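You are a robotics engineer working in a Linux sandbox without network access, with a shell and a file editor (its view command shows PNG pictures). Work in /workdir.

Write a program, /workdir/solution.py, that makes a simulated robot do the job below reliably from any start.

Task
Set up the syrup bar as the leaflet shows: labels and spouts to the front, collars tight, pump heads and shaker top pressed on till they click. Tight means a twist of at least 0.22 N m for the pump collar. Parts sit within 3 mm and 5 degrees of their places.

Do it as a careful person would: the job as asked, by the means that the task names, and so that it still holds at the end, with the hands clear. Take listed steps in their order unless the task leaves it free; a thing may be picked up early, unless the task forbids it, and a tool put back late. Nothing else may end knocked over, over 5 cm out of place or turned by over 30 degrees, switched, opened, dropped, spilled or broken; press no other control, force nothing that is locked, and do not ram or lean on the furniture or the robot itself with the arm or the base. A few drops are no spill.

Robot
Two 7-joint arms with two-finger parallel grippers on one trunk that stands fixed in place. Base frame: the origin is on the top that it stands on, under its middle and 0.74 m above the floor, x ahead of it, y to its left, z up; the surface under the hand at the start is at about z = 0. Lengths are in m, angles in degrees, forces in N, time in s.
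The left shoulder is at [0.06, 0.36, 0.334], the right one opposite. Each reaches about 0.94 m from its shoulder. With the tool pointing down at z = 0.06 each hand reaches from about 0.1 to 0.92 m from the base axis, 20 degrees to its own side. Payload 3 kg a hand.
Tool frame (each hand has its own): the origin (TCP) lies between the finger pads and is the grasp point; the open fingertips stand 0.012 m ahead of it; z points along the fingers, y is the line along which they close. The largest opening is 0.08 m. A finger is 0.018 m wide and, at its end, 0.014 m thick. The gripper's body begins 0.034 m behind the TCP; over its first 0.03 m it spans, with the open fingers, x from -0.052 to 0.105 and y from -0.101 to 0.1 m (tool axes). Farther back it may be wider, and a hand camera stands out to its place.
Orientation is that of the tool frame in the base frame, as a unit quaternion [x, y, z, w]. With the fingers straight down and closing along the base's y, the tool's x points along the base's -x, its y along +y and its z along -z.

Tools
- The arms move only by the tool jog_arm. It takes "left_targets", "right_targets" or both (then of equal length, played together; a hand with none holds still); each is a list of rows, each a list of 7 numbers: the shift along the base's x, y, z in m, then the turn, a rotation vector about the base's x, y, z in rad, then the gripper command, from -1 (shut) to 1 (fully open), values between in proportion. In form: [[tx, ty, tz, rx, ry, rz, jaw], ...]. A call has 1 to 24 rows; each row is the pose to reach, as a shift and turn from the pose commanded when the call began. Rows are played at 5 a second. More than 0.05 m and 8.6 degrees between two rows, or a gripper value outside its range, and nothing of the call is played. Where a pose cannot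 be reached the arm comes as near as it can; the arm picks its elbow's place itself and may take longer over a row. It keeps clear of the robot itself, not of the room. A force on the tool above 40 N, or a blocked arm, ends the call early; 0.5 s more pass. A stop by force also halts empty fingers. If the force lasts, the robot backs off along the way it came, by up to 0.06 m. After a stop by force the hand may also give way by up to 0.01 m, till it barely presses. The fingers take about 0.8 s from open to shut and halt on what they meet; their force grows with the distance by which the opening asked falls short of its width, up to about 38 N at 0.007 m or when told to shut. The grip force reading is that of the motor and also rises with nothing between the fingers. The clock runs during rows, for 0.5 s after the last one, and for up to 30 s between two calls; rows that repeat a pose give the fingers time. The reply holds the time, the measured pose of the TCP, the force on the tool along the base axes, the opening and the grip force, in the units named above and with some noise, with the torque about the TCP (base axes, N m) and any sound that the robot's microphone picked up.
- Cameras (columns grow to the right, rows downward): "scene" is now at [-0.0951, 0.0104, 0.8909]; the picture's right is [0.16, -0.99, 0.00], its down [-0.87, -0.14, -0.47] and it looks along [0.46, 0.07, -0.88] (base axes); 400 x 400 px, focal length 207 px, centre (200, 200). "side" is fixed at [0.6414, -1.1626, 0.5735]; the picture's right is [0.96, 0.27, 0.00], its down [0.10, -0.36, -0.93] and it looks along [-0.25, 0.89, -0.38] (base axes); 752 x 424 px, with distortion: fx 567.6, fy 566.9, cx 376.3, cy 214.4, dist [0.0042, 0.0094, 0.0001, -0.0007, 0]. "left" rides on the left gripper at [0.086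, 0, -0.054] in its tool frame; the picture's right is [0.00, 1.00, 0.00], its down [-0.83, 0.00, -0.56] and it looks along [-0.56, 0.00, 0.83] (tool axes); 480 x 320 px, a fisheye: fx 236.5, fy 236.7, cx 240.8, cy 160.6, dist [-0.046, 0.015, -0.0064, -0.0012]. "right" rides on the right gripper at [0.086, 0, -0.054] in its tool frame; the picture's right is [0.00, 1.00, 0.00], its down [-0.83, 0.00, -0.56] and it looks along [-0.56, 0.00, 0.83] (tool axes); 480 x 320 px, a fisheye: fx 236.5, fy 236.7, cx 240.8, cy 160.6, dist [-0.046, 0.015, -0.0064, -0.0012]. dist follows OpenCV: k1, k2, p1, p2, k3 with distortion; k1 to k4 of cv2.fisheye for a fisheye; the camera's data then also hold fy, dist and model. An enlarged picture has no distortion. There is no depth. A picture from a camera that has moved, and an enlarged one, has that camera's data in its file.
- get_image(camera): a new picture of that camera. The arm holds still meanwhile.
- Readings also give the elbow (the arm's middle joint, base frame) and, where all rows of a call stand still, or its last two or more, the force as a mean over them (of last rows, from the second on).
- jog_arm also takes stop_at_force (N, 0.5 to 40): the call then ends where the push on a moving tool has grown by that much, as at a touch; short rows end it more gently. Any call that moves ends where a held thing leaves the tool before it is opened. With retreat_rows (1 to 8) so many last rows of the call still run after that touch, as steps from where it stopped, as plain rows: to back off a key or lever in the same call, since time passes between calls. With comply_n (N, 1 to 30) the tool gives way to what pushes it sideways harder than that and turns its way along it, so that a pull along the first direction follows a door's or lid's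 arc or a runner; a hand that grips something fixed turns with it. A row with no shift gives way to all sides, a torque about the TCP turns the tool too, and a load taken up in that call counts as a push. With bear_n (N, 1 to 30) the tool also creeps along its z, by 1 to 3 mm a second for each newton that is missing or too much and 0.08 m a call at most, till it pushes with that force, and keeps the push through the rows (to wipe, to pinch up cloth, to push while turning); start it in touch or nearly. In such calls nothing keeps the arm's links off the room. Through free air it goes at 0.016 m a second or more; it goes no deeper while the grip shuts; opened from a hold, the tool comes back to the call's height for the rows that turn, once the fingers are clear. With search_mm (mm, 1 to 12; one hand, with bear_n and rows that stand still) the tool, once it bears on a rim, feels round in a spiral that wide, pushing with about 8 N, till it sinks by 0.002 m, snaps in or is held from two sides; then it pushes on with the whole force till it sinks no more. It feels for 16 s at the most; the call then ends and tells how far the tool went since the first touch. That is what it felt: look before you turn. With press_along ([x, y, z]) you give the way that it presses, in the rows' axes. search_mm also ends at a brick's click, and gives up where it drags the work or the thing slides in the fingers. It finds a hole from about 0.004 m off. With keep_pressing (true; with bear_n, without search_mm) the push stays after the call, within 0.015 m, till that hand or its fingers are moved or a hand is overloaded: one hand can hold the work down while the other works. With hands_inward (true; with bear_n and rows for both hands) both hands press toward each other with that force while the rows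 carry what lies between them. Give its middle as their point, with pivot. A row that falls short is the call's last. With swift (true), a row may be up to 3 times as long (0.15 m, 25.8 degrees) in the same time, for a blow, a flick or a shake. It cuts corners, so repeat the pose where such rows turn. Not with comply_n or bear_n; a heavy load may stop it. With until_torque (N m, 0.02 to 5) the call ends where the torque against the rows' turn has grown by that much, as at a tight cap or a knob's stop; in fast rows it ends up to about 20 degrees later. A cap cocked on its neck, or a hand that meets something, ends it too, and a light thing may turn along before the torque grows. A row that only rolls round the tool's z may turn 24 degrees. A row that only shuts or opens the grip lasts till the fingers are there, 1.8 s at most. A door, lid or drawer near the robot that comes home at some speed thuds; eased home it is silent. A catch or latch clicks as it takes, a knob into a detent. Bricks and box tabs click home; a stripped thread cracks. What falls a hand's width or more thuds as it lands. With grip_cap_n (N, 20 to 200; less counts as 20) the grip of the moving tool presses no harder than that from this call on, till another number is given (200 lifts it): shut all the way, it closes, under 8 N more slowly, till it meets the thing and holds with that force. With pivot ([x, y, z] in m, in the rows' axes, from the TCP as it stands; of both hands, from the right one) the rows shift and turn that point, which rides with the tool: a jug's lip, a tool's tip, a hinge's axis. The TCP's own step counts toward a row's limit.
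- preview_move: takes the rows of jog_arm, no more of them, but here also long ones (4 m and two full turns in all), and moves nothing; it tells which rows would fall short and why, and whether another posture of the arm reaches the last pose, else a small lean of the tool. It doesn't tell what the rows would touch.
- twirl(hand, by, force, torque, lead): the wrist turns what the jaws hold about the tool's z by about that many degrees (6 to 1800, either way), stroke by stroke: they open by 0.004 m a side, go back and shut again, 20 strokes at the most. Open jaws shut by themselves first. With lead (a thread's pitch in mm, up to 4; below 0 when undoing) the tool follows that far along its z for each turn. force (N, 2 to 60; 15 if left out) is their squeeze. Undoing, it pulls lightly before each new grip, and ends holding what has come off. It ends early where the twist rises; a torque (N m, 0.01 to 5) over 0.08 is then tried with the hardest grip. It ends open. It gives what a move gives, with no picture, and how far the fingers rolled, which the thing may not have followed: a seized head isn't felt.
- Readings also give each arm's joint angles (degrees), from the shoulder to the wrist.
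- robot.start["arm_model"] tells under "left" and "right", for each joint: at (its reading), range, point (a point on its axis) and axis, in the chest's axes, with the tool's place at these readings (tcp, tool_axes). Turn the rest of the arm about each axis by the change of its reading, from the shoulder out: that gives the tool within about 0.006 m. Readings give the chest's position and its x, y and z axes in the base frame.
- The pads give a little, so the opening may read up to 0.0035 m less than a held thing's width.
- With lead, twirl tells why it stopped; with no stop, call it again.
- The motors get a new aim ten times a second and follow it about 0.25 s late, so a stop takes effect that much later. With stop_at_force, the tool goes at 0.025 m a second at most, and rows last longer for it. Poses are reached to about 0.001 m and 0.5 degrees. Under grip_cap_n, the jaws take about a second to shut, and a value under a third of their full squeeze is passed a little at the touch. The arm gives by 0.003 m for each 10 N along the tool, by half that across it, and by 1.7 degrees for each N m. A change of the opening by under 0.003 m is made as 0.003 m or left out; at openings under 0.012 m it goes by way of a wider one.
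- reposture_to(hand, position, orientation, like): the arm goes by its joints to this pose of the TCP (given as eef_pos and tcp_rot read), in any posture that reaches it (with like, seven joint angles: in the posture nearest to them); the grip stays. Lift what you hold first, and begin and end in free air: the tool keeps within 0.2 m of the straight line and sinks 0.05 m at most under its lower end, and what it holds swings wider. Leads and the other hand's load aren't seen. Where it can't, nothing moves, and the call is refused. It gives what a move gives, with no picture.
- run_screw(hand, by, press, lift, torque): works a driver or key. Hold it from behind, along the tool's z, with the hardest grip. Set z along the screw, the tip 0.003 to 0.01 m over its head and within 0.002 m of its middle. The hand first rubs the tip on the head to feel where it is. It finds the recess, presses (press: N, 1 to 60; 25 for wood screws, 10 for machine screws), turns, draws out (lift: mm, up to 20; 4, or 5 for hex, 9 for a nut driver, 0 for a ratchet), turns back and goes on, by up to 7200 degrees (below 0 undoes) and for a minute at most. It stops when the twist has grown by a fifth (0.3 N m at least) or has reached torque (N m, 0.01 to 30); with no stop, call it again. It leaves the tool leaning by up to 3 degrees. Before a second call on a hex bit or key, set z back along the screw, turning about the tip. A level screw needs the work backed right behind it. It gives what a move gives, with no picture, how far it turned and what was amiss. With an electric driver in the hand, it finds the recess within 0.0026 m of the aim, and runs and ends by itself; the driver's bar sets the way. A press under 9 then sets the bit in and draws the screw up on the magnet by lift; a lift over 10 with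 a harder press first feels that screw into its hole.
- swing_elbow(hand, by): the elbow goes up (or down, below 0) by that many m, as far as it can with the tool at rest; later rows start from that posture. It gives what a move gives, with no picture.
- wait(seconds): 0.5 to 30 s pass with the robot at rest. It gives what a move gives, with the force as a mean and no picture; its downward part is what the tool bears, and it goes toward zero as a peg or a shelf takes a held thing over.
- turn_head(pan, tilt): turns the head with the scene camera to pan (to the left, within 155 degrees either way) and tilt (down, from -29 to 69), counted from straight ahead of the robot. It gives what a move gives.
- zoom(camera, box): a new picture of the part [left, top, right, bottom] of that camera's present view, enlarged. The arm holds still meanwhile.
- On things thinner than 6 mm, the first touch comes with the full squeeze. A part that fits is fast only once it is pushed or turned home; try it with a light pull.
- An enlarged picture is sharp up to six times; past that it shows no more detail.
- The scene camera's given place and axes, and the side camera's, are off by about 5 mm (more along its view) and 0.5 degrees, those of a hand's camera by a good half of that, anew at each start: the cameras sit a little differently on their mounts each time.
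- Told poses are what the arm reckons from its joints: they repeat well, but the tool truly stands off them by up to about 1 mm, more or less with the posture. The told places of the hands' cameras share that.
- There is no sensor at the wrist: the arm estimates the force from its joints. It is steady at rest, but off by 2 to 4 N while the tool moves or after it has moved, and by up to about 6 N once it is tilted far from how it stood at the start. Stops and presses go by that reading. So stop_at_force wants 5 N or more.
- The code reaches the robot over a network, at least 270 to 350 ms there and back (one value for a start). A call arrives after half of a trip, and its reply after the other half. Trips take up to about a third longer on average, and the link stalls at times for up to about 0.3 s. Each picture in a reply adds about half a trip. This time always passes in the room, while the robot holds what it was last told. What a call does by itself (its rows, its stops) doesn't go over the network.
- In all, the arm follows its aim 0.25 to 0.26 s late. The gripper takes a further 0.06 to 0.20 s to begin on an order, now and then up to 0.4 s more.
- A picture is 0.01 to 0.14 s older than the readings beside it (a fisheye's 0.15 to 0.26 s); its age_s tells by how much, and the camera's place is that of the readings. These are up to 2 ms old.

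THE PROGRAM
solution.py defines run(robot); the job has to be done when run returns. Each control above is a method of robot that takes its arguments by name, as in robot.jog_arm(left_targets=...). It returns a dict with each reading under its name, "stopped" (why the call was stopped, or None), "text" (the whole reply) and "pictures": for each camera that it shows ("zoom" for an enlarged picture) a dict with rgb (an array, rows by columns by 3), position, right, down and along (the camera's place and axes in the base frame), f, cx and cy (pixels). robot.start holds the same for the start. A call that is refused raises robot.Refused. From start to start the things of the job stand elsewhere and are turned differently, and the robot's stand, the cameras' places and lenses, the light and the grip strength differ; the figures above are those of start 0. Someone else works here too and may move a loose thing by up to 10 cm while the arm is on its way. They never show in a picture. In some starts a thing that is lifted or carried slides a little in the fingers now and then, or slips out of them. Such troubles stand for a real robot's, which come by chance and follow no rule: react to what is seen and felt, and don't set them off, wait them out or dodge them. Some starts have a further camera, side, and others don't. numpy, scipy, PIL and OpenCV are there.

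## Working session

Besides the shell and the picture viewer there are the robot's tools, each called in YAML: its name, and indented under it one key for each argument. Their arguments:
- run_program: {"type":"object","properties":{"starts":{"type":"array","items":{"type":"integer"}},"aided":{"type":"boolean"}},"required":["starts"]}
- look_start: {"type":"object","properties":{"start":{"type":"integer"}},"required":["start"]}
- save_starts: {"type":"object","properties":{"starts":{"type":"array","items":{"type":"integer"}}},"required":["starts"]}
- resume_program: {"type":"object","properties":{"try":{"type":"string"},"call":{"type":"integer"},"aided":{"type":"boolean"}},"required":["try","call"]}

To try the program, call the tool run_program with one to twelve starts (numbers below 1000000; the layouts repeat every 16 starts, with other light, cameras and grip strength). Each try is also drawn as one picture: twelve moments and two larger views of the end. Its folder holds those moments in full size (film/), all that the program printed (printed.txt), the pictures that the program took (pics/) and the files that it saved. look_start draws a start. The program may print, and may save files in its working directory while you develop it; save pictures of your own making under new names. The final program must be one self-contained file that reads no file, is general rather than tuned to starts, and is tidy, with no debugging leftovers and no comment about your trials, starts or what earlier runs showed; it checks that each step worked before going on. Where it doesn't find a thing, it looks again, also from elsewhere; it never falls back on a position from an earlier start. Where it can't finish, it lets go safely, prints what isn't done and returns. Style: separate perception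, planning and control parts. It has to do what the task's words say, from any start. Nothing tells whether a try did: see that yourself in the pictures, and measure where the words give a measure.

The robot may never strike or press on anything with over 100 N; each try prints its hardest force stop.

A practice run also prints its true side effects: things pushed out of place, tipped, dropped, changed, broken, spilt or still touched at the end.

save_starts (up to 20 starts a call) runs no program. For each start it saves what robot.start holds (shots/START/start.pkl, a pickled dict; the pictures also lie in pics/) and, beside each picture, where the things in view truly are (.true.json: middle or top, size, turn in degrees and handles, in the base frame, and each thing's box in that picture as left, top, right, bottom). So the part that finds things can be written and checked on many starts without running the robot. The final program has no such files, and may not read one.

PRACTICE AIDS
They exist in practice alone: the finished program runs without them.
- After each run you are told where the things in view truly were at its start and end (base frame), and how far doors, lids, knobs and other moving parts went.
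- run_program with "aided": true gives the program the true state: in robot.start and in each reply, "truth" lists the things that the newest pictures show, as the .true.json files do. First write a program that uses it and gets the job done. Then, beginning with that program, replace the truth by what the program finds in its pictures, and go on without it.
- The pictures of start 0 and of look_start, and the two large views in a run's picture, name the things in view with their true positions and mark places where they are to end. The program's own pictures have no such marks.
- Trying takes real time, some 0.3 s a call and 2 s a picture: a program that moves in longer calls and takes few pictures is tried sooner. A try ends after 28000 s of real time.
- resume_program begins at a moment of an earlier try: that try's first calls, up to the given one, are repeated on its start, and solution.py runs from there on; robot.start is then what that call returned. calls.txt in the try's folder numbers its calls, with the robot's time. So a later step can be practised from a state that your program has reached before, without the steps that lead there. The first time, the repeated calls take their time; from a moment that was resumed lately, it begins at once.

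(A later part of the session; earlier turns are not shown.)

```bash
cd /workdir; cat dev/p3_plan.py
```

```text
# ======================================================================================================
# Planning, part 1: kinematics, clearance, postures and ways
# ======================================================================================================

# Modified Denavit-Hartenberg rows (a, d, cos alpha, sin alpha) of the arm, and the tool on its last link.
LINKS = [(0, 0.333, 1, 0), (0, 0, 0, -1), (0, 0.316, 0, 1), (0.0825, 0, 0, 1), (-0.0825, 0.384, 0, -1),
         (0, 0, 0, 1), (0.088, 0, 0, 1)]
TOOL_ON_WRIST = pose((0, 0, 0.207), turn("z", np.pi))
EASY_POSTURE = np.array([0, 0, 0, -120, 0, 120, 0]) * DEG
JOINT_WEIGHTS = np.array([1.0, 1.5, 1.0, 1.5, 1.0, 1.0, 0.4])

# Balls (link, x, y, z, radius) that cover the arm; link 8 is the tool. The first ones stay round the shoulder.
SHOULDER_BALLS = 8
ARM_BALLS = np.array([
    (0, 0, 0, 0.05, 0.085), (0, -0.08, 0, 0.04, 0.08),
    (1, 0, -0.065, 0, 0.064), (1, 0, -0.03, -0.05, 0.062), (1, 0, 0, -0.12, 0.06), (1, 0, 0, -0.19, 0.06),
    (2, 0, 0, 0.065, 0.064), (2, 0, -0.05, 0.03, 0.062), (2, 0, -0.12, 0, 0.06), (2, 0, -0.18, 0, 0.06),
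    (3, 0, 0, -0.09, 0.06), (3, 0.035, 0.02, -0.045, 0.058), (3, 0.0825, 0.055, 0, 0.057),
    (4, 0, 0, 0.055, 0.057), (4, -0.045, 0.04, 0.025, 0.058), (4, -0.0825, 0.09, 0, 0.06),
    (5, 0, 0, -0.23, 0.06), (5, 0, 0.03, -0.18, 0.055), (5, 0, 0.07, -0.13, 0.04), (5, 0, 0.085, -0.07, 0.042),
    (5, 0, 0.075, 0, 0.056),
    (6, 0, 0, -0.005, 0.056), (6, 0.088, 0.035, 0, 0.05), (6, 0.088, -0.015, 0, 0.05),
    (7, 0, 0, 0.07, 0.048), (8, 0, -0.058, -0.122, 0.032)])
HAND_BALLS = np.array(
    [(8, 0, y, z, 0.025) for y in np.linspace(-0.079, 0.079, 7) for z in (-0.057, -0.078)]
    + [(8, -0.036, y, z, 0.017) for y in (-0.02, 0, 0.02) for z in (-0.056, -0.08)]
    + [(8, 0.088, 0, -0.056, 0.021), (8, 0.06, 0, -0.075, 0.014), (8, 0.035, 0, -0.09, 0.016)])
FINGER_BALLS = np.array([(8, 0, 0.007, 0.003, 0.01), (8, 0, 0.01, -0.011, 0.011), (8, 0, 0.013, -0.026, 0.013)])
ARM_MARGIN, HAND_MARGIN, POST_MARGIN, JOINT_MARGIN = 0.008, 0.002, 0.01, 4 * DEG
WIDE_BERTH, NARROW_BERTH = 0.035, 0.015

HEAD_POST = [cylinder(0.058, (0, 0.09)), box((-0.115, 0.075), (-0.03, 0.03), (0.085, 0.12)),
             Solid(pose((-0.095, 0, 0.39), turn("y", -17.5 * DEG)), (0, 0, 0.3), 0.028),
             Solid(pose((-0.15, 0, 0.8), turn("y", 10 * DEG)), (0, 0, 0.18), 0.07)]


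def link_pose(i, angle):
    a, d, ca, sa = LINKS[i]
    c, s = np.cos(angle), np.sin(angle)
    T = np.zeros(np.shape(angle) + (4, 4))
    T[..., 0, 0], T[..., 0, 1], T[..., 0, 3] = c, -s, a
    T[..., 1, 0], T[..., 1, 1], T[..., 1, 2], T[..., 1, 3] = s * ca, c * ca, -sa, -d * sa
    T[..., 2, 0], T[..., 2, 1], T[..., 2, 2], T[..., 2, 3] = s * sa, c * sa, ca, d * ca
    T[..., 3, 3] = 1
    return T


class Arm:
    """Kinematics of one arm. Postures are rows of seven angles in the convention of LINKS."""

    def __init__(self, hand, model):
        side = -1 if hand == "left" else 1
        self.hand = hand
        self.sign = np.array([side, 1, side, -1, side, -1, side])
        self.zero = np.array([0, 0, 0, 0, 0, np.pi, 0])
        self.base = pose((*model["point"][0][:2], 0.001))
        self.low, self.high = np.sort(self.from_readings(np.array(model["range"]).T), axis=0)

    def from_readings(self, readings):
        return np.radians(readings) * self.sign + self.zero

    def to_readings(self, q):
        return np.degrees((q - self.zero) * self.sign)

    def frames(self, q):
        chain = [np.broadcast_to(self.base, q.shape[:-1] + (4, 4))]
        for i in range(7):
            chain.append(chain[-1] @ link_pose(i, q[..., i]))
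        return np.stack(chain + [chain[-1] @ TOOL_ON_WRIST], -3)

    def tool(self, q):
        return self.frames(q)[..., 8, :, :]

    @staticmethod
    def jacobian(frames):
        axes = frames[..., 1:8, :3, 2]
        levers = frames[..., 8:, :3, 3] - frames[..., 1:8, :3, 3]
        return np.swapaxes(np.concatenate([np.cross(axes, levers), axes], -1), -1, -2)

    def joint_room(self, q):
        return np.minimum(q - self.low, self.high - q).min(-1)

    def postures(self, T, spacing=14 * DEG):
        """Postures that put the tool at T, in closed form for a sweep of the last joint."""
        q7 = np.linspace(self.low[6], self.high[6], 329)
        wrist = inverse(self.base) @ T @ inverse(TOOL_ON_WRIST) @ np.linalg.inv(link_pose(6, q7))
        shoulder = np.einsum("nji,nj->ni", wrist[:, :3, :3], [0, 0, LINKS[0][1]] - wrist[:, :3, 3])
        offset, upper, fore = LINKS[3][0], LINKS[2][1], LINKS[4][1]
        a, b = np.hypot(offset, upper), np.hypot(offset, fore)
        bend = (a * a + b * b - (shoulder ** 2).sum(1)) / (2 * a * b)
        q4 = np.arccos(np.clip(bend, -1, 1)) - np.pi - np.arctan(offset / upper) - np.arctan(offset / fore)
        seen = np.linalg.inv(link_pose(3, q4) @ link_pose(4, 0 * q4)) @ [0, 0, -upper, 1]
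        slant = seen[:, 2] / np.hypot(shoulder[:, 0], shoulder[:, 1])
        found = []
        for branch in (1, -1):
            q6 = np.arctan2(shoulder[:, 0], shoulder[:, 1]) + branch * np.arccos(np.clip(slant, -1, 1))
            w = np.einsum("nij,nj->ni", link_pose(5, q6)[:, :3, :3], shoulder)
            q5 = np.arctan2(seen[:, 1], seen[:, 0]) - np.arctan2(w[:, 1], w[:, 0])
            R = wrist[:, :3, :3] @ np.swapaxes((link_pose(3, q4) @ link_pose(4, q5) @ link_pose(5, q6))[:, :3, :3], 1, 2)
            for k in (1, -1):
                q = np.stack([np.arctan2(k * R[:, 1, 2], k * R[:, 0, 2]), k * np.arccos(np.clip(R[:, 2, 2], -1, 1)),
                              np.arctan2(k * R[:, 2, 1], -k * R[:, 2, 0]), q4, q5, q6, q7], 1)
                found.append(q[(np.abs(bend) < 1) & (np.abs(slant) < 1)])
        q = (np.concatenate(found) - self.low) % (2 * np.pi) + self.low
        q = q[self.joint_room(q) > JOINT_MARGIN]
        travelled = np.cumsum(np.linalg.norm(np.diff(q, axis=0, prepend=q[:1]), axis=1))
        return q[np.unique(travelled // spacing, return_index=True)[1]]

    def step_to(self, q, T):
        """One least-motion step of postures q toward the tool pose T, and how far off they were."""
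        frames = self.frames(q)
        tool = frames[..., 8, :, :]
        error = np.concatenate([T[..., :3, 3] - tool[..., :3, 3],
                                np.cross(tool[..., :3, :3], T[..., :3, :3], axis=-2).sum(-1) / 2], -1)
        J = self.jacobian(frames)
        Jt = np.swapaxes(J, -1, -2)
        step = (Jt @ np.linalg.solve(J @ Jt + 1e-5 * np.eye(6), error[..., None]))[..., 0]
        return q + step, np.linalg.norm(error * [1, 1, 1, 0.2, 0.2, 0.2], axis=-1)

    def follow(self, q, poses):
        """The postures (steps, n, 7) that straight moves through `poses` lead to, and which ones keep up."""
        trail, keeps_up = [q], np.ones(len(q), bool)
        for A, B in zip(poses, poses[1:]):
            shift, spin = B[:3, 3] - A[:3, 3], rotation_between(A, B)
            count = int(max(np.linalg.norm(shift) / 0.03, np.linalg.norm(spin) / (10 * DEG))) + 1
            for t in np.arange(1, count + 1) / count:
                T = pose(A[:3, 3] + t * shift, Rotation.from_rotvec(t * spin).as_matrix() @ A[:3, :3])
                q, error = self.step_to(self.step_to(q, T)[0], T)
                keeps_up &= (error < 0.005) & (np.abs(q - trail[-1]).max(-1) < 25 * DEG)
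                trail.append(q)
        return np.array(trail), keeps_up

    def balls(self, q, table):
        frames = self.frames(q)[..., table[:, 0].astype(int), :3, :]
        return (frames[..., :3] @ table[:, 1:4, None])[..., 0] + frames[..., 3]


class Space:
    """What one arm, with its opening and load, has to keep clear of, and how far the load may lean on its way."""

    def __init__(self, arm, solids, other_arm, other_q, opening=0.08, load=(), max_lean=np.pi):
        fingers = FINGER_BALLS + [0, 0, opening / 2, 0, 0]
        self.arm, self.solids, self.max_lean = arm, list(solids), max_lean
        self.table = np.vstack([ARM_BALLS, HAND_BALLS, fingers, fingers * [1, 1, -1, 1, 1], np.reshape(load, (-1, 5))])
        self.radii = self.table[:, 4]
        self.margins = np.zeros(len(self.table))
        self.margins[:len(ARM_BALLS) + len(HAND_BALLS)] = HAND_MARGIN
        self.margins[:len(ARM_BALLS)] = ARM_MARGIN
        self.moving = np.arange(len(self.table)) >= SHOULDER_BALLS
        other = np.vstack([ARM_BALLS, HAND_BALLS[::3], [(8, 0, y, -0.012, 0.03) for y in (-0.04, 0.04)]])
        self.other_centres, self.other_radii = other_arm.balls(other_q, other), self._guarded(other)

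    @staticmethod
    def _guarded(table):
        """The radii within which the robot does not let its moving parts come near these balls."""
        return table[:, 4] + np.where((table[:, 0] <= 1) & (np.abs(table[:, 2]) < 0.01), 0.026, 0.016)

    def clearances(self, q):
        """The least room, beyond the margins, of the arm's links and of the hand with its load."""
        centres = self.arm.balls(q, self.table).astype(np.float32)
        links = self.table[:, 0]
        room = distances(self.solids, centres).min(-1) - self.margins
        robot = np.minimum(distances(HEAD_POST, centres).min(-1) - POST_MARGIN, self._gaps(centres, self.other_centres, self.other_radii))
        for near, far in ((links <= 1, links >= 5), (links == 2, links >= 6), (links == 3, links >= 8)):
            gaps = self._gaps(centres[..., far, :], centres[..., near, :], self._guarded(self.table[near]))
            robot[..., far] = np.minimum(robot[..., far], gaps)
        room = np.minimum(room, robot) - self.radii
        return room[..., self.moving & (links < 7)].min(-1), room[..., links >= 7].min(-1)

    @staticmethod
    def _gaps(points, centres, radii):
        squares = ((points ** 2).sum(-1)[..., None] + (centres ** 2).sum(-1)[..., None, :]
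                   - 2 * points @ np.swapaxes(centres, -1, -2))
        return (np.sqrt(np.maximum(squares, 0)) - radii).min(-1)

    def rate(self, q, poses):
        """A cost for each start posture of going straight through `poses`; infinite where it can't."""
        trail, keeps_up = self.arm.follow(q, poses)
        joints = self.arm.joint_room(trail).min(0)
        cost = np.full(len(q), np.inf)
        ok = np.flatnonzero(keeps_up & (joints > JOINT_MARGIN))
        if len(ok):
            trail = trail[:, ok]
            links, hand = (room.min(0) for room in self.clearances(trail))
            agility = np.linalg.svd(self.arm.jacobian(self.arm.frames(trail[[0, -1]])), compute_uv=False)[..., -1].min(0)
            value = (3 * np.clip(1 - links / 0.06, 0, 1) ** 2 + 2 * np.clip(1 - hand / 0.02, 0, 1) ** 2
                     + 3 * np.clip(1 - joints[ok] / (25 * DEG), 0, 1) ** 2 + 3 * np.clip(1 - agility / 0.1, 0, 1) ** 2
                     + 0.25 * (((trail[0] - EASY_POSTURE) * [0.6, 0.6, 1, 0.3, 1, 0.5, 0.5]) ** 2).sum(-1))
            cost[ok] = np.where((links > 0) & (hand > 0) & (agility > 0.025), value, np.inf)
        return cost

    def best_postures(self, poses, near=None):
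        """(cost, start posture) for going straight through `poses`, the best first."""
        q = self.arm.postures(poses[0])
        if len(q):
            q = q[np.minimum(*self.clearances(q)) > 0]
        if not len(q):
            return []
        cost = self.rate(q, poses)
        if near is not None:
            cost = cost + 0.15 * np.abs(q - near).max(-1)
        return [(cost[i], q[i]) for i in np.argsort(cost) if np.isfinite(cost[i])]

    def leg_is_free(self, start, goal, margin):
        """Whether a straight move of the joints is clear and keeps the tool near its line and its lean."""
        t = np.linspace(0, 1, int(np.abs(goal - start).max() / (2.5 * DEG)) + 3)[:, None]
        q = start + t * (goal - start)
        tools = self.arm.tool(q)
        points = tools[:, :3, 3]
        line = unit(points[-1] - points[0])
        along = np.clip((points - points[0]) @ line, 0, np.linalg.norm(points[-1] - points[0]))
        gravity = tools[:, 2, :3]
        if (np.linalg.norm(points - points[0] - along[:, None] * line, axis=1).max() > 0.15
                or points[:, 2].min() < min(points[0, 2], points[-1, 2]) - 0.035
                or (gravity @ gravity[0]).min() < np.cos(self.max_lean)):
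            return False
        ramp = np.minimum(t, 1 - t)[:, 0] * np.abs(goal - start).max() / (20 * DEG)
        for room, wanted, gain in zip(self.clearances(q), (0.015, margin), (0.008, margin)):
            at_ends = np.where(t[:, 0] < 0.5, room[0], room[-1])
            if (room < np.minimum(wanted, at_ends - 0.002 + gain * ramp)).any():
                return False
        return True

    def _above(self, q):
        """The posture q, and those that a free move straight up from it leads to."""
        found = [q]
        for rise in (0.06, 0.13, 0.2):
            T = self.arm.tool(q)
            trail, keeps_up = self.arm.follow(q[None], [T, raised(T, rise)])
            if keeps_up[0] and self.arm.joint_room(trail[-1, 0]) > JOINT_MARGIN and self.leg_is_free(q, trail[-1, 0], 0.0):
                found.append(trail[-1, 0])
        return found

    def _milestones(self, start, goal, count, spread):
        """Postures in free air about the line from start to goal, with the wrist bent so that a load stays upright."""
        chance = np.random.default_rng(count)
        t = np.clip(chance.uniform(-0.1, 1.1, (count, 1)), 0, 1)
        q = start + t * (goal - start) + chance.normal(0, spread, (count, 7)) * chance.uniform(0.2, 1, (count, 1)) / JOINT_WEIGHTS ** 0.5
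        up = unit(np.hstack([1 - t, t]) @ self.arm.tool(np.array([start, goal]))[:, 2, :3])
        for _ in range(5):
            frames = self.arm.frames(q)
            error = np.cross((frames[:, 8, :3, :3] @ up[..., None])[..., 0], UP)
            q[:, 4:6] += np.clip((np.linalg.pinv(np.swapaxes(frames[:, 5:7, :2, 2], 1, 2)) @ error[:, :2, None])[..., 0], -0.5, 0.5)
        q = q[(np.linalg.norm(error, axis=1) < 0.02) & (self.arm.joint_room(q) > JOINT_MARGIN)]
        links, hand = self.clearances(q)
        return q[(links > 0.02) & (hand > NARROW_BERTH + 0.005)]

    def _route(self, nodes):
        """The shortest free chain of near postures from the first node to the second, or None."""
        lengths, others = cKDTree(nodes * JOINT_WEIGHTS).query(nodes * JOINT_WEIGHTS, min(16, len(nodes)))
        crowding = 1 + 2 * np.clip(1 - np.minimum(*self.clearances(nodes)) / 0.06, 0, 1)
        graph = csr_matrix(((lengths * crowding[:, None] + 1e-6).ravel(), others.ravel(), np.arange(len(nodes) + 1) * others.shape[1]))
        graph, checked = graph.maximum(graph.T), set()
        for _ in range(120):
            costs, after = dijkstra(graph, indices=1, return_predecessors=True)
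            if costs[0] > 1e5:
                return None
            chain = [0]
            while chain[-1] != 1:
                chain.append(after[chain[-1]])
            legs = set(zip(chain, chain[1:])) - checked
            blocked = [(i, j) for i, j in legs if not self.leg_is_free(nodes[i], nodes[j], NARROW_BERTH)]
            if not blocked:
                return nodes[chain]
            checked |= legs
            for i, j in blocked:
                graph[i, j] = graph[j, i] = 1e6
        return None

    def _straightened(self, chain):
        way, here = [], 0
        while here < len(chain) - 1:
            here = next((k for k in range(len(chain) - 1, here + 1, -1) if self.leg_is_free(chain[here], chain[k], WIDE_BERTH)), here + 1)
            way.append(chain[here])
        return way

    def way(self, start, goal):
        """Postures to pass through from start to goal by straight moves of the joints, or None."""
        if self.leg_is_free(start, goal, WIDE_BERTH):
            return [goal]
        starts, goals = self._above(start), self._above(goal)
        for i, j in sorted(np.ndindex(len(starts), len(goals)), key=sum)[1:]:
            if self.leg_is_free(starts[i], goals[j], WIDE_BERTH):
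                return [starts[i]] * (i > 0) + [goals[j]] + [goal] * (j > 0)
        for count, spread in ((600, 0.4), (3000, 0.7)):
            milestones = self._milestones(starts[-1], goals[-1], count, spread)
            chain = self._route(np.vstack([start, goal, *starts[1:], *goals[1:], milestones]))
            if chain is not None:
                return self._straightened(chain)
        return None


def arm_shadow(arm, q, last_link=8):
    """Solids that stand for the arm, up to a link, where it hides things from a camera."""
    table = np.vstack([ARM_BALLS, HAND_BALLS[::2]])
    table = table[table[:, 0] <= last_link]
    return [cylinder(radius, span(centre[2], 0.6 * radius), *centre[:2]) for centre, radius in zip(arm.balls(q, table), table[:, 4])]
```

```bash
cd /workdir; cat dev/p3b_grasp.py dev/p4_move.py
```

```text
# ======================================================================================================
# Planning, part 2: the room, the places of the parts, and which hand takes what and how
# ======================================================================================================

STANDOFF = 0.07
SPINS = np.arange(0, 360, 30) * DEG
TILTS = np.array([0, -15, 15, -30, 30, -45]) * DEG
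PARKS = {hand: [np.array([swing, -10, 0, -50, 0, 60, 0]) * DEG for swing in swings]
         for hand, swings in (("left", (-25, -30, 15)), ("right", (0, 30, -15)))}


@dataclass(eq=False)
class Thing:
    """`signs` tells for the faces of a flask seen so far how much each looks like its label."""
    shape: Shape
    pose: np.ndarray
    signs: dict = field(default_factory=dict)
    placed: bool = False


class Room:
    """The table's area between the walls, the things on it, and the height up to which unknown things may stand."""

    def __init__(self):
        self.area, self.things, self.unknown_height = WHOLE_AREA.copy(), [], 0.0

    def bulk(self, without=()):
        return [solid for thing in self.things if thing not in without for solid in moved(thing.shape.bulk, thing.pose)]

    def blockers(self, without=()):
        return [solid for thing in self.things if thing not in without for solid in moved(thing.shape.opaque, thing.pose)]

    def solids(self, without=()):
        far, left = self.area[:, 1]
        return [box((-1, 2), (-2, 2), (-1, self.unknown_height)), box((far, 2), (-2, 2), (-1, 3)),
                box((-1, 2), (left, 2), (-1, 3))] + self.bulk(without)

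    def all(self, shape):
        return [thing for thing in self.things if thing.shape is shape]


@dataclass(eq=False)
class Site:
    """The place of a part: `seat` in the frame of the part at the site `base`. It meets that part `entry` above its
    seat, and both are measured with it held at each of the heights `looks`."""
    name: str
    shape: Shape
    base: "Site" = None
    seat: tuple = (0, 0, 0)
    entry: float = 0.0
    looks: tuple = ()
    aside: float = 0.0
    thing: Thing = None

    @property
    def stand(self):
        return self.base.stand if self.base else self.thing

    @property
    def pose(self):
        return upright(*apply(self.base.thing.pose, self.seat), yaw_of(self.stand.pose))


def leaflet_steps(stand):
    """The sites in the order of the leaflet."""
    base = Site("stand", STAND, thing=stand)
    trough = Site("drip trough", TROUGH, base, (TROUGH_X, TROUGH_Y, FLOOR_Z), 0.006, (0.035, 0.01))
    flasks = [Site(shape.name, shape, base, (x, POCKET_Y, FLOOR_Z), 0.028, (0.058, 0.033)) for shape, x in zip(FLASKS, POCKET_X)]
    pumps = [Site(f"pump of the {flask.name}", PUMP, flask, (0, 0, 0.019), 0.028, (0.145, 0.048)) for flask in flasks]
    collars = [Site(f"collar of the {pump.base.name}", COLLAR, pump, (0, 0, COLLAR_Z), 0.028, (0.088,)) for pump in pumps]
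    heads = [Site(f"head of the {pump.base.name}", HEAD, pump, (0, 0, 0.145), 0.011, (0.045,), 0.018) for pump in pumps]
    shaker = Site("sprinkle shaker", SHAKER, base, (RING_X, POCKET_Y, FLOOR_Z), 0.02, (0.05,))
    return [trough, *flasks, *pumps, *collars, *heads, shaker, Site("shaker top", TOP, shaker, (0, 0, 0.0535), 0.014, (0.05,))]


@dataclass
class Hold:
    """How a shape is gripped. The fingertips reach down to `floor` in its frame, at `y`, where it is `width` wide.
    The hand may have any of the `headings` on it, and it is the same after any of the turns `spins`. It is clear
    of its old place after rising by `lift`, and may lean by `max_lean` on its way."""
    floor: float
    width: float
    opening: float
    headings: tuple = (0.0,)
    spins: tuple = tuple(SPINS)
    y: float = 0.0
    lift: float = 0.04
    max_lean: float = 30 * DEG

    @property
    def round(self):
        return len(self.spins) > 2

    def grips(self, tilt):
        """Poses of the tool in the thing's frame."""
        height = self.floor + 0.012 * np.cos(tilt) + 0.009 * abs(np.sin(tilt))
        return [tool_pose((0, self.y, height), heading, tilt) for heading in self.headings]


HOLDS = {
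    TROUGH: Hold(0.008, 0.0015, 0.018, (0.0, np.pi), (0.0, np.pi), y=-0.0192, lift=0.06),
    PUMP: Hold(0.1195, 0.012, 0.03, lift=0.14),
    COLLAR: Hold(0.003, 0.0368, 0.054),
    HEAD: Hold(0.002, 0.028, 0.046, (np.pi / 2, -np.pi / 2), (0.0,)),
    SHAKER: Hold(0.032, 0.044, 0.062, max_lean=12 * DEG),
    TOP: Hold(0.002, 0.0464, 0.064),
    **{flask: Hold(0.116, 0.028, 0.05, tuple(SPINS), (0.0,), lift=0.06, max_lean=10 * DEG) for flask in FLASKS}}


def load_balls(shape, held):
    """Balls on the tool that cover a shape held at this pose in the tool's frame."""
    rows = []
    for solid in moved(shape.bulk, held):
        half = np.add(solid.half, (solid.radius, solid.radius, 0))
        axis = half.argmax()
        radius = max(0.008, solid.radius if solid.radius and axis == 2 else np.linalg.norm(np.delete(half, axis)))
        end = max(0.0, half[axis] - 0.6 * radius)
        rows += [(8, *apply(solid.frame, along * np.eye(3)[axis]), radius) for along in np.linspace(-end, end, int(1.5 * end / radius) + 2)]
    return np.array(rows)


def view_pose(point, heading, tilt, distance):
    """The tool pose from which the hand camera looks straight at the point."""
    tool = tool_pose((0, 0, 0), heading, tilt)
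    return shifted(tool, point - apply(tool @ CAMERA_ON_TOOL, distance * UP))


@dataclass
class Reach:
    """A hand goes along `path` from `posture`, while the other arm rests at `park`."""
    cost: float
    hand: str
    path: list
    posture: np.ndarray
    park: np.ndarray


class Planner:
    """Chooses hands, grips and postures. `body` tells how the arms stand now; reaches like the `failed` ones are shunned."""

    def __init__(self, body, room):
        self.body, self.room, self.failed = body, room, []

    def space(self, hand, other_posture, without=(), **load):
        arms = self.body.arms
        return Space(arms[hand], self.room.solids(without), arms[OTHER[hand]], other_posture, **load)

    def reaches(self, hand, paths, opening=0.08, without=(), near=None):
        """The ways of going along any of the paths, the best first."""
        near = self.body.posture(hand) if near is None else near
        crowded = apart(paths[0][0], self.body.arms[OTHER[hand]].base) < 0.35
        found = []
        for rank, park in enumerate(PARKS[OTHER[hand]][:3 if crowded else 1]):
            space = self.space(hand, park, without, opening=opening)
            for path in paths:
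                handicap = 0.5 * (rank > 0) + 3 * sum(old.hand == hand and np.abs(old.path[0] - path[0]).max() < 0.1 for old in self.failed)
                found += [Reach(cost + handicap, hand, path, q, park) for cost, q in space.best_postures(path, near)[:2]]
            if any(reach.cost < 3 for reach in found):
                break
        return sorted(found, key=lambda reach: reach.cost)

    def change_cost(self, hand):
        """What it costs to use this hand if the other one has to be parked first."""
        return 0.8 * (not any(self.body.is_at(OTHER[hand], park) for park in PARKS[OTHER[hand]]))

    def views(self, point, headings, distance, hands=HANDS, without=(), tilts=TILTS[:4]):
        """Reaches from which a hand camera has a free view of the point, the best first."""
        found, blockers = [], self.room.blockers(without)
        for tilt in tilts:
            if any(reach.cost < 1.5 + 3 * abs(tilt) for reach in found):
                continue
            tools = [view_pose(point, heading, tilt, distance) for heading in headings]
            paths = [[T] for T in tools if not hidden(point[None], (T @ CAMERA_ON_TOOL)[:3, 3], blockers)[0]]
            for hand in hands if paths else ():
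                for reach in self.reaches(hand, paths):
                    shadow = arm_shadow(self.body.arms[hand], reach.posture, 5) + arm_shadow(self.body.arms[OTHER[hand]], reach.park)
                    if not hidden(point[None], (reach.path[0] @ CAMERA_ON_TOOL)[:3, 3], shadow)[0]:
                        found.append(replace(reach, cost=reach.cost + 3 * abs(tilt) + self.change_cost(hand)))
        return sorted(found, key=lambda reach: reach.cost)

    def pickings(self, hand, thing, grip):
        hold = HOLDS[thing.shape]
        grasps = [thing.pose @ upright(0, 0, 0, spin) @ grip for spin in hold.spins]
        return self.reaches(hand, [[backed(T, STANDOFF), T, raised(T, hold.lift)] for T in grasps], hold.opening)

    def placings(self, hand, thing, grip, targets, height, near=None):
        hold = HOLDS[thing.shape]
        grasps = [target @ grip for target in targets]
        without = [thing] + (self.room.all(PUMP) if thing.shape is COLLAR else [])
        return self.reaches(hand, [[raised(T, height), T, backed(T, STANDOFF)] for T in grasps], hold.opening, without, near)

    def transfer(self, thing, targets, height, tilts=TILTS):
        """The best (grip, pickings) for taking the thing to one of the target poses, or None."""
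        best, least = None, np.inf
        for tilt in tilts:
            for hand in sorted(HANDS, key=self.change_cost):
                for grip in HOLDS[thing.shape].grips(tilt):
                    handicap = 4 * abs(tilt) + self.change_cost(hand)
                    picks = self.pickings(hand, thing, grip) if handicap + 0.5 < least else []
                    if picks and handicap + picks[0].cost < least:
                        places = self.placings(hand, thing, grip, targets, height, picks[0].posture)
                        if places and handicap + picks[0].cost + places[0].cost < least:
                            best, least = (grip, picks), handicap + picks[0].cost + places[0].cost
        return best

    def free_spots(self, thing):
        """Upright poses on the bare table between the arms where the thing has room, the roomiest first."""
        points = lattice(np.arange(0.18, 0.56, 0.02), np.arange(-0.34, 0.35, 0.02), [0.01])
        points = points[points[:, 1] < self.room.area[1, 1] - 0.16]
        bases = [cylinder(0.2, (0, 0.3), *arm.base[:2, 3]) for arm in self.body.arms.values()]
        room = distances(self.room.bulk([thing]) + bases, points).min(1) - thing.shape.radius
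        merit = np.minimum(room, 0.07) - 0.06 * np.linalg.norm(points[:, :2] - (0.3, 0), axis=1)
        spots = []
        for k in np.argsort(-merit):
            if room[k] > 0.02 and all(np.linalg.norm(points[k, :2] - spot[:2, 3]) > 0.07 for spot in spots):
                spots.append(upright(*points[k, :2]))
        return spots


# ======================================================================================================
# Control, part 1: moves and pictures
# ======================================================================================================

class Refusal(Trouble):
    """The robot would not make a move, and stands as it stood."""


class Body:
    """The arms and grippers, with their latest readings, and the poses and openings last asked of them."""

    def __init__(self, robot):
        self.robot, self.readings = robot, robot.start
        self.arms = {hand: Arm(hand, robot.start["arm_model"][hand]) for hand in HANDS}
        self.jaws = {hand: 0.08 for hand in HANDS}
        self.aims = {hand: self.tool(hand) for hand in HANDS}

    def call(self, name, **arguments):
        try:
            reply = getattr(self.robot, name)(**arguments)
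        except self.robot.Refused as refusal:
            raise Refusal(f"{name} was refused: {refusal}") from None
        if "left_eef_pos" in reply:
            self.readings = reply
        return reply

    def tool(self, hand):
        return pose(self.readings[hand + "_eef_pos"], Rotation.from_quat(self.readings[hand + "_tcp_rot"]).as_matrix())

    def posture(self, hand):
        return self.arms[hand].from_readings(self.readings[hand + "_joint angles"])

    def is_at(self, hand, posture):
        return (np.abs(self.posture(hand) - posture).max() < 15 * DEG
                and np.abs(self.tool(hand) - self.arms[hand].tool(posture)).max() < 0.02)

    def width(self, hand):
        return self.readings[hand + "_width"]

    def jog(self, hand, steps, **options):
        """Plays rows of shifts and turns, with the jaws as they were last told."""
        rows = [[*map(float, step), self.jaws[hand] / 0.04 - 1] for step in steps]
        reply = self.call("jog_arm", **{hand + "_targets": rows}, **options)
        aim, last = self.aims[hand], np.array(rows[-1])
        aim = pose(aim[:3, 3] + last[:3], Rotation.from_rotvec(last[3:6]).as_matrix() @ aim[:3, :3])
        strayed = reply["stopped"] or "bear_n" in options or np.linalg.norm(aim[:3, 3] - self.tool(hand)[:3, 3]) > 0.003
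        self.aims[hand] = self.tool(hand) if strayed else aim
        return reply

    def move(self, hand, T, stride=0.02, **options):
        """Goes straight to T in rows no longer than `stride`. Returns whether it got there unhindered."""
        aim = self.aims[hand]
        change = np.r_[T[:3, 3] - aim[:3, 3], rotation_between(aim, T)]
        count = min(24, int(max(np.linalg.norm(change[:3]) / stride, np.linalg.norm(change[3:]) / (7.7 * DEG))) + 1)
        reply = self.jog(hand, np.arange(1, count + 1)[:, None] / count * change, **options)
        return not reply["stopped"] and np.linalg.norm(T[:3, 3] - self.tool(hand)[:3, 3]) < 0.008

    def glide(self, hand, T, stride=0.02, **options):
        """Goes straight to T through what ought to be free air."""
        if not self.move(hand, T, stride, **options):
            raise Trouble("the hand did not get through")

    def settle(self, hand, T, tolerance=0.0004, angle=0.5 * DEG):
        """Corrects what is left between the tool and T. The joints stick a little, so it goes by halves."""
        for _ in range(5):
            here = self.tool(hand)
            error = np.r_[T[:3, 3] - here[:3, 3], rotation_between(here, T)]
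            if np.linalg.norm(error[:3] * [1, 1, 0.4]) < tolerance and np.linalg.norm(error[3:]) < angle:
                return
            self.jog(hand, [0.6 * error])

    def grip(self, hand, opening):
        self.jaws[hand] = opening
        self.jog(hand, np.zeros((1, 6)))

    def follow(self, hand, postures):
        arm = self.arms[hand]
        for q in postures:
            T = arm.tool(q)
            reply = self.call("reposture_to", hand=hand, position=T[:3, 3].tolist(), like=arm.to_readings(q).tolist(),
                              orientation=Rotation.from_matrix(T[:3, :3]).as_quat().tolist())
            self.aims[hand] = self.tool(hand) if reply["stopped"] else T
            if reply["stopped"]:
                raise Trouble(f"the arm stopped on its way: {reply['stopped']}")

    def shadow(self, camera):
        """Solids that stand for the parts of the robot that may be in a camera's view."""
        solids = HEAD_POST[:2] + [solid for hand in HANDS
                                  for solid in arm_shadow(self.arms[hand], self.posture(hand), 5 if hand == camera else 8)]
        for side in (-1, 1) if camera in HANDS else ():
            inner = self.width(camera) / 2
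            solids += moved([box(span(0, 0.0095), sorted((side * inner, side * (inner + 0.016))), (-0.009, 0.012)),
                             box(span(0, 0.0115), sorted((side * (inner + 0.002), side * (inner + 0.027))), (-0.04, -0.009))],
                            self.tool(camera))
        if camera in HANDS:
            solids.append(box(span(0, 0.02), span(0, 0.1), (-0.1, -0.034)).moved(self.tool(camera)))
        return solids


class Cameras:
    """Takes pictures, with what is known of the cameras' mounts and of what stands in their view."""

    def __init__(self, body, room):
        self.body, self.room = body, room
        self.mounts = {camera: np.eye(4) for camera in (*HANDS, "scene")}
        self.lenses = {camera: Picture(body.readings["pictures"][camera], camera) for camera in self.mounts}

    def picture(self, data, camera, without=()):
        return Picture(data, camera, self.mounts[camera], self.body.shadow(camera) + self.room.blockers(without))

    def zoom(self, camera, low, high):
        return self.body.call("zoom", camera=camera, box=[int(v) for v in (*low, *high)])["pictures"]["zoom"]

    def overview(self):
        """The whole table in one picture, put together from enlarged tiles of the scene camera's view."""
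        lens = self.lenses["scene"]
        side, middle = int(min(0.47 * lens.focal[0], lens.size[0] / 4)), lens.size // 2
        tiles = [[self.zoom("scene", middle + side * np.array([i, j]), middle + side * np.array([i + 1, j + 1]))
                  for i in range(-2, 2)] for j in (-1, 0)]
        rgb = np.vstack([np.hstack([tile["rgb"] for tile in row]) for row in tiles])
        return self.picture({**tiles[0][0], "rgb": rgb}, "scene")

    def closeup(self, hand, points, margin, without=()):
        """An enlarged picture from a hand's camera that shows the points and a margin round them."""
        lens = self.lenses[hand]
        lens.pose = self.body.tool(hand) @ CAMERA_ON_TOOL @ self.mounts[hand]
        uv = lens.project(points)
        pixels = margin * lens.focal[0] / np.linalg.norm(points - lens.eye, axis=1, keepdims=True)
        low, high = (np.clip(corner, (70, 5), lens.size - (70, 5)) for corner in ((uv - pixels).min(0), (uv + pixels).max(0)))
        spare = np.maximum(60 - (high - low), 0) / 2
        return self.picture(self.zoom(hand, np.maximum(low - spare, 0), np.minimum(high + spare, lens.size)), hand, without)
```

```bash
cd /workdir; cat dev/p5_job.py
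```

```text
# ======================================================================================================
# Control, part 2: getting about, and looking for things
# ======================================================================================================

INVENTORY = {RACK: 1, **{flask: 1 for flask in FLASKS}, SHAKER: 1, TROUGH: 1, COLLAR: 4, HEAD: 4, TOP: 1}
SURE, DOUBTFUL, PRINTED = 0.75, 0.42, 0.22


class Mover:
    """Takes the hands about the room, with what they carry."""

    def __init__(self, body, planner):
        self.body, self.planner = body, planner
        self.loads = {hand: None for hand in HANDS}

    def way(self, hand, goal):
        body, load = self.body, {}
        if self.loads[hand]:
            thing, held = self.loads[hand]
            load = dict(without=[thing], load=load_balls(thing.shape, held), max_lean=HOLDS[thing.shape].max_lean)
        return self.planner.space(hand, body.posture(OTHER[hand]), opening=body.width(hand), **load).way(body.posture(hand), goal)

    def travel(self, hand, goal):
        """Returns whether the arm got to the posture."""
        way = [] if self.body.is_at(hand, goal) else self.way(hand, goal)
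        try:
            self.body.follow(hand, way or [])
        except Refusal:
            return False
        return way is not None

    def park(self, hand):
        if not any(self.travel(hand, posture) for posture in PARKS[hand]):
            raise Trouble(f"there is no way to park the {hand} arm")

    def park_both(self):
        for hand in sorted(HANDS, key=lambda hand: self.body.tool(hand)[2, 3]):
            self.park(hand)

    def go(self, reaches):
        """Goes to the start of the first of these reaches that there is a way to, and returns it."""
        for reach in reaches[:8]:
            if self.travel(OTHER[reach.hand], reach.park) and self.travel(reach.hand, reach.posture):
                return reach
            self.planner.failed.append(reach)
        raise Trouble("there is no way to get there")


class Scout:
    """Finds the things, and keeps their poses in the room up to date."""

    def __init__(self, body, room, planner, mover):
        self.body, self.room, self.planner, self.mover = body, room, planner, mover
        self.cameras = Cameras(body, room)
        self.doubts = []
        self.ground = lattice(np.arange(0.04, 0.72, 0.03), np.arange(-0.8, 0.82, 0.03), [0.01])
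        self.unseen = np.ones(len(self.ground), bool)

    def explore(self):
        """Learns the room and the cameras' mounts, and finds all parts. Returns the stand."""
        body, room = self.body, self.room
        extent = body.arms["left"].balls(np.array([body.posture("left"), PARKS["left"][0]]), ARM_BALLS)[..., 1] + ARM_BALLS[:, 4]
        room.area[1, 1], room.unknown_height = extent.max() + 0.03, 0.27
        body.call("turn_head", pan=0, tilt=62)
        self.mover.park_both()
        picture = self.cameras.overview()
        self.find_furniture(picture)
        stand = self.find_stand(picture)
        room.unknown_height = 0.17
        for hand in HANDS:
            self.calibrate_hand(hand, stand)
        self.mover.park_both()
        picture = self.cameras.overview()
        picture.blockers = body.shadow("scene")
        seen = locate(STAND, stand.pose, picture, 0.025, 1 * DEG, UNCALIBRATED)
        self.cameras.mounts["scene"] = calibrate(STAND, [picture], [seen.pose], known=stand.pose)[1]
        room.things = [stand]
        self.find_furniture(picture)
        picture.blockers += room.blockers()
        self.take_stock(picture, room.area)
        self.search(INVENTORY)
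        room.unknown_height = 0.0
        return stand

    def find_furniture(self, picture):
        self.room.area = table_edges(picture, table_colour(picture, np.array([[0.1, 0.5], [-0.45, 0.4]])))
        self.room.things.append(Thing(LEAFLET, spot_leaflet(picture, self.room.area).pose))

    def find_stand(self, picture):
        sightings = spot(STAND, picture, self.room.area, 1, self.room.bulk(), UNCALIBRATED)
        if not sightings or sightings[0][0] < DOUBTFUL:
            raise Trouble("the stand is not to be seen")
        T = sightings[0][1]
        self.room.things.append(Thing(STAND, upright(*T[:2, 3], 0, yaw_of(T))))
        return self.room.things[-1]

    def calibrate_hand(self, hand, stand):
        """Learns a hand camera's mount from two opposite views of the stand, between which only the wrist turns."""
        above, axis = stand.pose[:3, 3] + 0.2 * UP, yaw_of(stand.pose)
        paths = [[tool_pose(above, first + way * angle) for angle in (0, np.pi / 2, np.pi)]
                 for first in axis + np.radians([0, 180, 20, 160, 200, 340]) for way in (1, -1)]
        path = self.mover.go(self.planner.reaches(hand, paths)).path
        pictures, fits = [], []
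        for turns in ([], path[1:]):
            for T in turns:
                self.body.glide(hand, T)
            pictures.append(self.cameras.closeup(hand, apply(self.body.tool(hand), [[-0.06, 0, 0.18]]), 0.125, [stand]))
            guesses = [stand.pose] if fits or hand != HANDS[0] else [stand.pose, stand.pose @ upright(0, 0, 0, np.pi)]
            fits.append(max((locate(STAND, T, pictures[-1], 0.024, 1.5 * DEG, UNCALIBRATED) for T in guesses), key=lambda fit: fit.support))
            stand.pose = upright(*fits[-1].pose[:2, 3], 0, yaw_of(fits[-1].pose))
        fit, self.cameras.mounts[hand] = calibrate(STAND, pictures, [fit.pose for fit in fits])
        stand.pose = fit.pose

    def lacking(self, shape):
        return INVENTORY[shape] - len(self.room.all(shape))

    def take_stock(self, picture, area):
        """Adds the things that are still lacking and that the picture shows within the area."""
        for shape in filter(self.lacking, INVENTORY):
            for score, T in spot(shape, picture, area, self.lacking(shape), self.room.bulk()):
                if distances(self.room.bulk(), T[:3, 3] + 0.01 * UP).min() < min(shape.radius, 0.014):
                    continue
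                if score > SURE and self.lacking(shape):
                    self.add(Thing(shape, T, label_signs(T, picture) if shape in FLASKS else {}))
                    picture.blockers += moved(shape.opaque, T)
                elif score > DOUBTFUL and picture.camera == "scene":
                    self.doubts.append((score, shape, T))
        inside = ((self.ground[:, :2] > area[:, 0]) & (self.ground[:, :2] < area[:, 1])).all(1)
        self.unseen &= ~(inside & picture.shows(picture.project(self.ground), 20) & ~hidden(self.ground, picture.eye, picture.blockers, -0.012))

    def add(self, thing):
        self.room.things.append(thing)
        if thing.shape is RACK:
            self.room.things += [Thing(PUMP, thing.pose @ upright(x, 0, 0.006)) for x in RACK_HOLES]

    def lookout(self, shapes):
        """The next point worth a close look: a doubtful sighting, else the middle of the largest patch not yet seen."""
        self.doubts = sorted((doubt for doubt in self.doubts if self.lacking(doubt[1])), key=lambda doubt: doubt[0])
        if self.doubts:
            return self.doubts.pop()[2][:3, 3] + 0.02 * UP
        left = self.room.area[1, 1]
        bases = [cylinder(0.1, (0, 0.3), *arm.base[:2, 3]) for arm in self.body.arms.values()] + HEAD_POST[:1]
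        points = self.ground[self.unseen & (np.abs(self.ground[:, 1] - left + 0.65) < 0.6) & (distances(self.room.bulk() + bases, self.ground).min(1) > 0.015)]
        if not len(points):
            return None
        worth = np.exp(-(np.linalg.norm(points[:, :2] - (0.25, left - 0.65), axis=1) / 0.45) ** 2)
        return points[((np.linalg.norm(points[:, None] - points, axis=-1) < 0.09) @ worth).argmax()]

    def search(self, shapes):
        """Looks about with the hand cameras till none of these shapes is lacking, or nothing is left to look at."""
        for _ in range(14):
            point = self.lookout(shapes) if any(map(self.lacking, shapes)) else None
            if point is None:
                return
            self.unseen &= np.linalg.norm(self.ground - point, axis=1) > 0.035
            views = self.planner.views(point, SPINS, 0.3)
            if views:
                self.look_round(self.mover.go(views).hand, point)

    def look_round(self, hand, point, reach=0.12):
        area = np.column_stack([point[:2] - reach, np.minimum(point[:2] + reach, self.room.area[:, 1])])
        self.take_stock(self.cameras.closeup(hand, point[None], reach + 0.02), area)

    def measure(self, thing, picture, radius, swing):
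        """Updates the thing's pose from the picture. Returns whether it is seen there."""
        collared = thing.shape is PUMP and any(apart(thing.pose, collar.pose) < 0.01 and collar.placed for collar in self.room.all(COLLAR))
        fit = locate(COLLARED_PUMP if collared else thing.shape, thing.pose, picture, radius, swing)
        if fit.support < 0.3 or fit.count < 40:
            return False
        measured = upright(*fit.pose[:2, 3], thing.pose[2, 3], yaw_of(fit.pose))
        if thing.shape is TROUGH and abs(picture.pose[:3, 0] @ thing.pose[:3, 0]) < 0.7:
            measured = measured @ upright((inverse(measured) @ thing.pose)[0, 3], 0)
        if thing.shape is STAND:
            for part in filter(lambda part: part.placed, self.room.things):
                part.pose = measured @ inverse(thing.pose) @ part.pose
        thing.pose = measured
        if thing.shape in FLASKS:
            for quarter, sign in label_signs(measured, picture).items():
                thing.signs[quarter] = max(sign, thing.signs.get(quarter, 0))
        return True

    def inspect(self, hand, thing, radius=0.012, swing=6 * DEG):
        """Measures a thing in a close-up of its own."""
        points = apply(thing.pose, np.vstack(thing.shape.creases)[:, :3])
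        if not self.measure(thing, self.cameras.closeup(hand, points, radius + 0.004, [thing]), radius, swing):
            raise Trouble(f"the {thing.shape.name} is not where it was")

    def look_across(self, trough, hand):
        """Measures the trough from its side, where both its ends show."""
        headings = yaw_of(trough.pose) + np.radians([90, -90, 70, 110, -70, -110])
        self.inspect(self.mover.go(self.planner.views(trough.pose[:3, 3], headings, 0.24, [hand], [trough])).hand, trough)

    def read_label(self, flask):
        """Looks at a flask till the face with its label is known, and makes that face its front."""
        for _ in range(4):
            unseen = [quarter for quarter in range(4) if quarter not in flask.signs]
            printed = [quarter for quarter, sign in flask.signs.items() if sign > PRINTED]
            if printed or len(unseen) == 1:
                front = max(printed, key=flask.signs.get) if printed else unseen[0]
                flask.pose = flask.pose @ upright(0, 0, 0, front * np.pi / 2)
                flask.signs = {(quarter - front) % 4: sign for quarter, sign in flask.signs.items()}
                return
            if not unseen:
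                flask.signs = {}
                continue
            toward = [yaw_of(flask.pose) + (quarter + 1) * np.pi / 2 for quarter in unseen]
            point, views = flask.pose[:3, 3] + 0.06 * UP, []
            for wanted in (2, 1):
                headings = [h for h in yaw_of(flask.pose) + np.arange(8) * np.pi / 4 if (np.cos(h - np.array(toward)) > 0.5).sum() >= wanted]
                views += [replace(view, cost=view.cost - 2 * wanted) for view in self.planner.views(point, headings, 0.25, HANDS, [flask], (10 * DEG, 0.0, 25 * DEG))]
            self.inspect(self.mover.go(sorted(views, key=lambda view: view.cost)).hand, flask)
        raise Trouble(f"the label of the {flask.shape.name} is not to be seen")


# ======================================================================================================
# Control, part 3: the job
# ======================================================================================================

class Job:
    def __init__(self, robot):
        self.body, self.room = Body(robot), Room()
        self.planner = Planner(self.body, self.room)
        self.mover = Mover(self.body, self.planner)
        self.scout = Scout(self.body, self.room, self.planner, self.mover)
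        self.sites = []

    def pick(self, thing, grip, picks):
        """Takes the thing and lifts it. Returns the hand."""
        body, hold = self.body, HOLDS[thing.shape]
        hand, planned = picks[0].hand, thing.pose
        if thing.shape is TROUGH:
            self.scout.look_across(thing, hand)
        reach = self.mover.go(picks)
        body.grip(hand, hold.opening)

        def grasp():
            if hold.round:
                return shifted(reach.path[1], thing.pose[:3, 3] - planned[:3, 3])
            return thing.pose @ inverse(planned) @ reach.path[1]

        self.scout.inspect(hand, thing)
        body.glide(hand, backed(grasp(), STANDOFF - 0.02))
        body.glide(hand, grasp(), stop_at_force=10)
        self.scout.inspect(hand, thing, 0.003, 2 * DEG)
        body.settle(hand, grasp(), 0.0006)
        held = inverse(body.tool(hand)) @ thing.pose
        if thing.shape is TROUGH and held[0, 0] * grip[0, 0] < 0:
            held = held @ upright(0, 0, 0, np.pi)
        body.grip(hand, 0.0)
        if abs(body.width(hand) - hold.width + 0.001) > 0.004:
            raise Trouble(f"the {thing.shape.name} is not in the hand")
        self.mover.loads[hand] = thing, held
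        body.glide(hand, raised(body.aims[hand], hold.lift), 0.015)
        return hand

    def targets(self, site):
        return [site.pose @ upright(0, 0, 0, spin) for spin in (SPINS if HOLDS[site.shape].round else [0.0])]

    def aim(self, hand, site):
        """Measures the held part and its site. Returns the tool pose that seats it."""
        body, (thing, held), base = self.body, self.mover.loads[hand], site.base.thing
        thing.pose = body.tool(hand) @ held
        own = apply(thing.pose, np.vstack(thing.shape.creases)[:, :3])
        there = apply(base.pose, np.vstack(base.shape.creases)[:, :3])
        there = there[np.linalg.norm(there - site.pose[:3, 3], axis=1) < (0.16 if base.shape is not PUMP else 0.06)]
        picture = self.scout.cameras.closeup(hand, np.vstack([own, there]), 0.008, [thing, base] + [c for c in self.room.all(COLLAR) if apart(c.pose, base.pose) < 0.01])
        blockers = list(picture.blockers)
        fit = locate_in_hand(thing.shape, thing.pose, body.tool(hand), picture)
        if fit.support < 0.25:
            raise Trouble(f"the {thing.shape.name} is not seen in the hand")
        thing.pose, held = fit.pose, inverse(body.tool(hand)) @ fit.pose
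        self.mover.loads[hand] = thing, held
        picture.blockers = blockers + moved(thing.shape.bulk + thing.shape.opaque, thing.pose)
        if not self.scout.measure(base, picture, 0.005, 1 * DEG if base.shape is STAND else 4 * DEG):
            raise Trouble(f"the {base.shape.name} is not where it was")
        target = site.pose
        if HOLDS[thing.shape].round:
            target = upright(*target[:3, 3], yaw_of(thing.pose))
        return target @ inverse(held)

    def bring(self, hand, site):
        """Brings the held part to just above its site. Returns the tool pose that seats it."""
        thing, held = self.mover.loads[hand]
        self.mover.go(self.planner.placings(hand, thing, inverse(held), self.targets(site), site.looks[0]))
        if site.aside:
            self.body.glide(hand, self.body.aims[hand] @ pose((0, site.aside, 0)))
        for height, lower in zip(site.looks, site.looks[1:] + (site.entry + 0.003,)):
            seated = self.aim(hand, site)
            self.body.glide(hand, raised(seated, height))
            self.body.glide(hand, raised(seated, lower), stop_at_force=8)
        self.body.settle(hand, raised(seated, lower), 0.0004, 0.2 * DEG if thing.shape is TROUGH else 0.6 * DEG)
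        return seated

    def insert(self, hand, site, seated):
        body = self.body
        left = lambda: body.tool(hand)[2, 3] - seated[2, 3]
        body.move(hand, shifted(body.aims[hand], -(left() + 0.003) * UP), 0.002, stop_at_force=7)
        if left() > 0.0015:
            body.jog(hand, np.zeros((3, 6)), bear_n=10, press_along=[0, 0, -1])
        if left() > site.entry - 0.004:
            body.jog(hand, np.zeros((3, 6)), bear_n=12, search_mm=4, press_along=[0, 0, -1])

    def release(self, hand):
        thing, held = self.mover.loads[hand]
        self.body.grip(hand, HOLDS[thing.shape].opening)
        self.mover.loads[hand] = None
        self.body.glide(hand, backed(self.body.tool(hand), STANDOFF))

    def fetch(self, site):
        loose = [thing for thing in self.room.all(site.shape) if not thing.placed]
        thing = min(loose, key=lambda thing: apart(thing.pose, site.pose))
        if thing.shape in FLASKS:
            self.scout.read_label(thing)
        plan = self.planner.transfer(thing, self.targets(site), site.looks[0], TILTS[:1] if thing.shape is COLLAR else TILTS)
        if plan is None:
            raise Trouble("no plan")
        return thing, self.pick(thing, *plan)

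    def fill(self, site):
        thing, hand = self.fetch(site)
        seated = self.bring(hand, site)
        self.insert(hand, site, seated)
        self.release(hand)
        site.thing, thing.pose, thing.placed = thing, site.pose, True
        self.scout.inspect(hand, thing, 0.004)


def run(robot):
    job = Job(robot)
    job.sites = leaflet_steps(job.scout.explore())
    for site in job.sites:
        job.fill(site)
```

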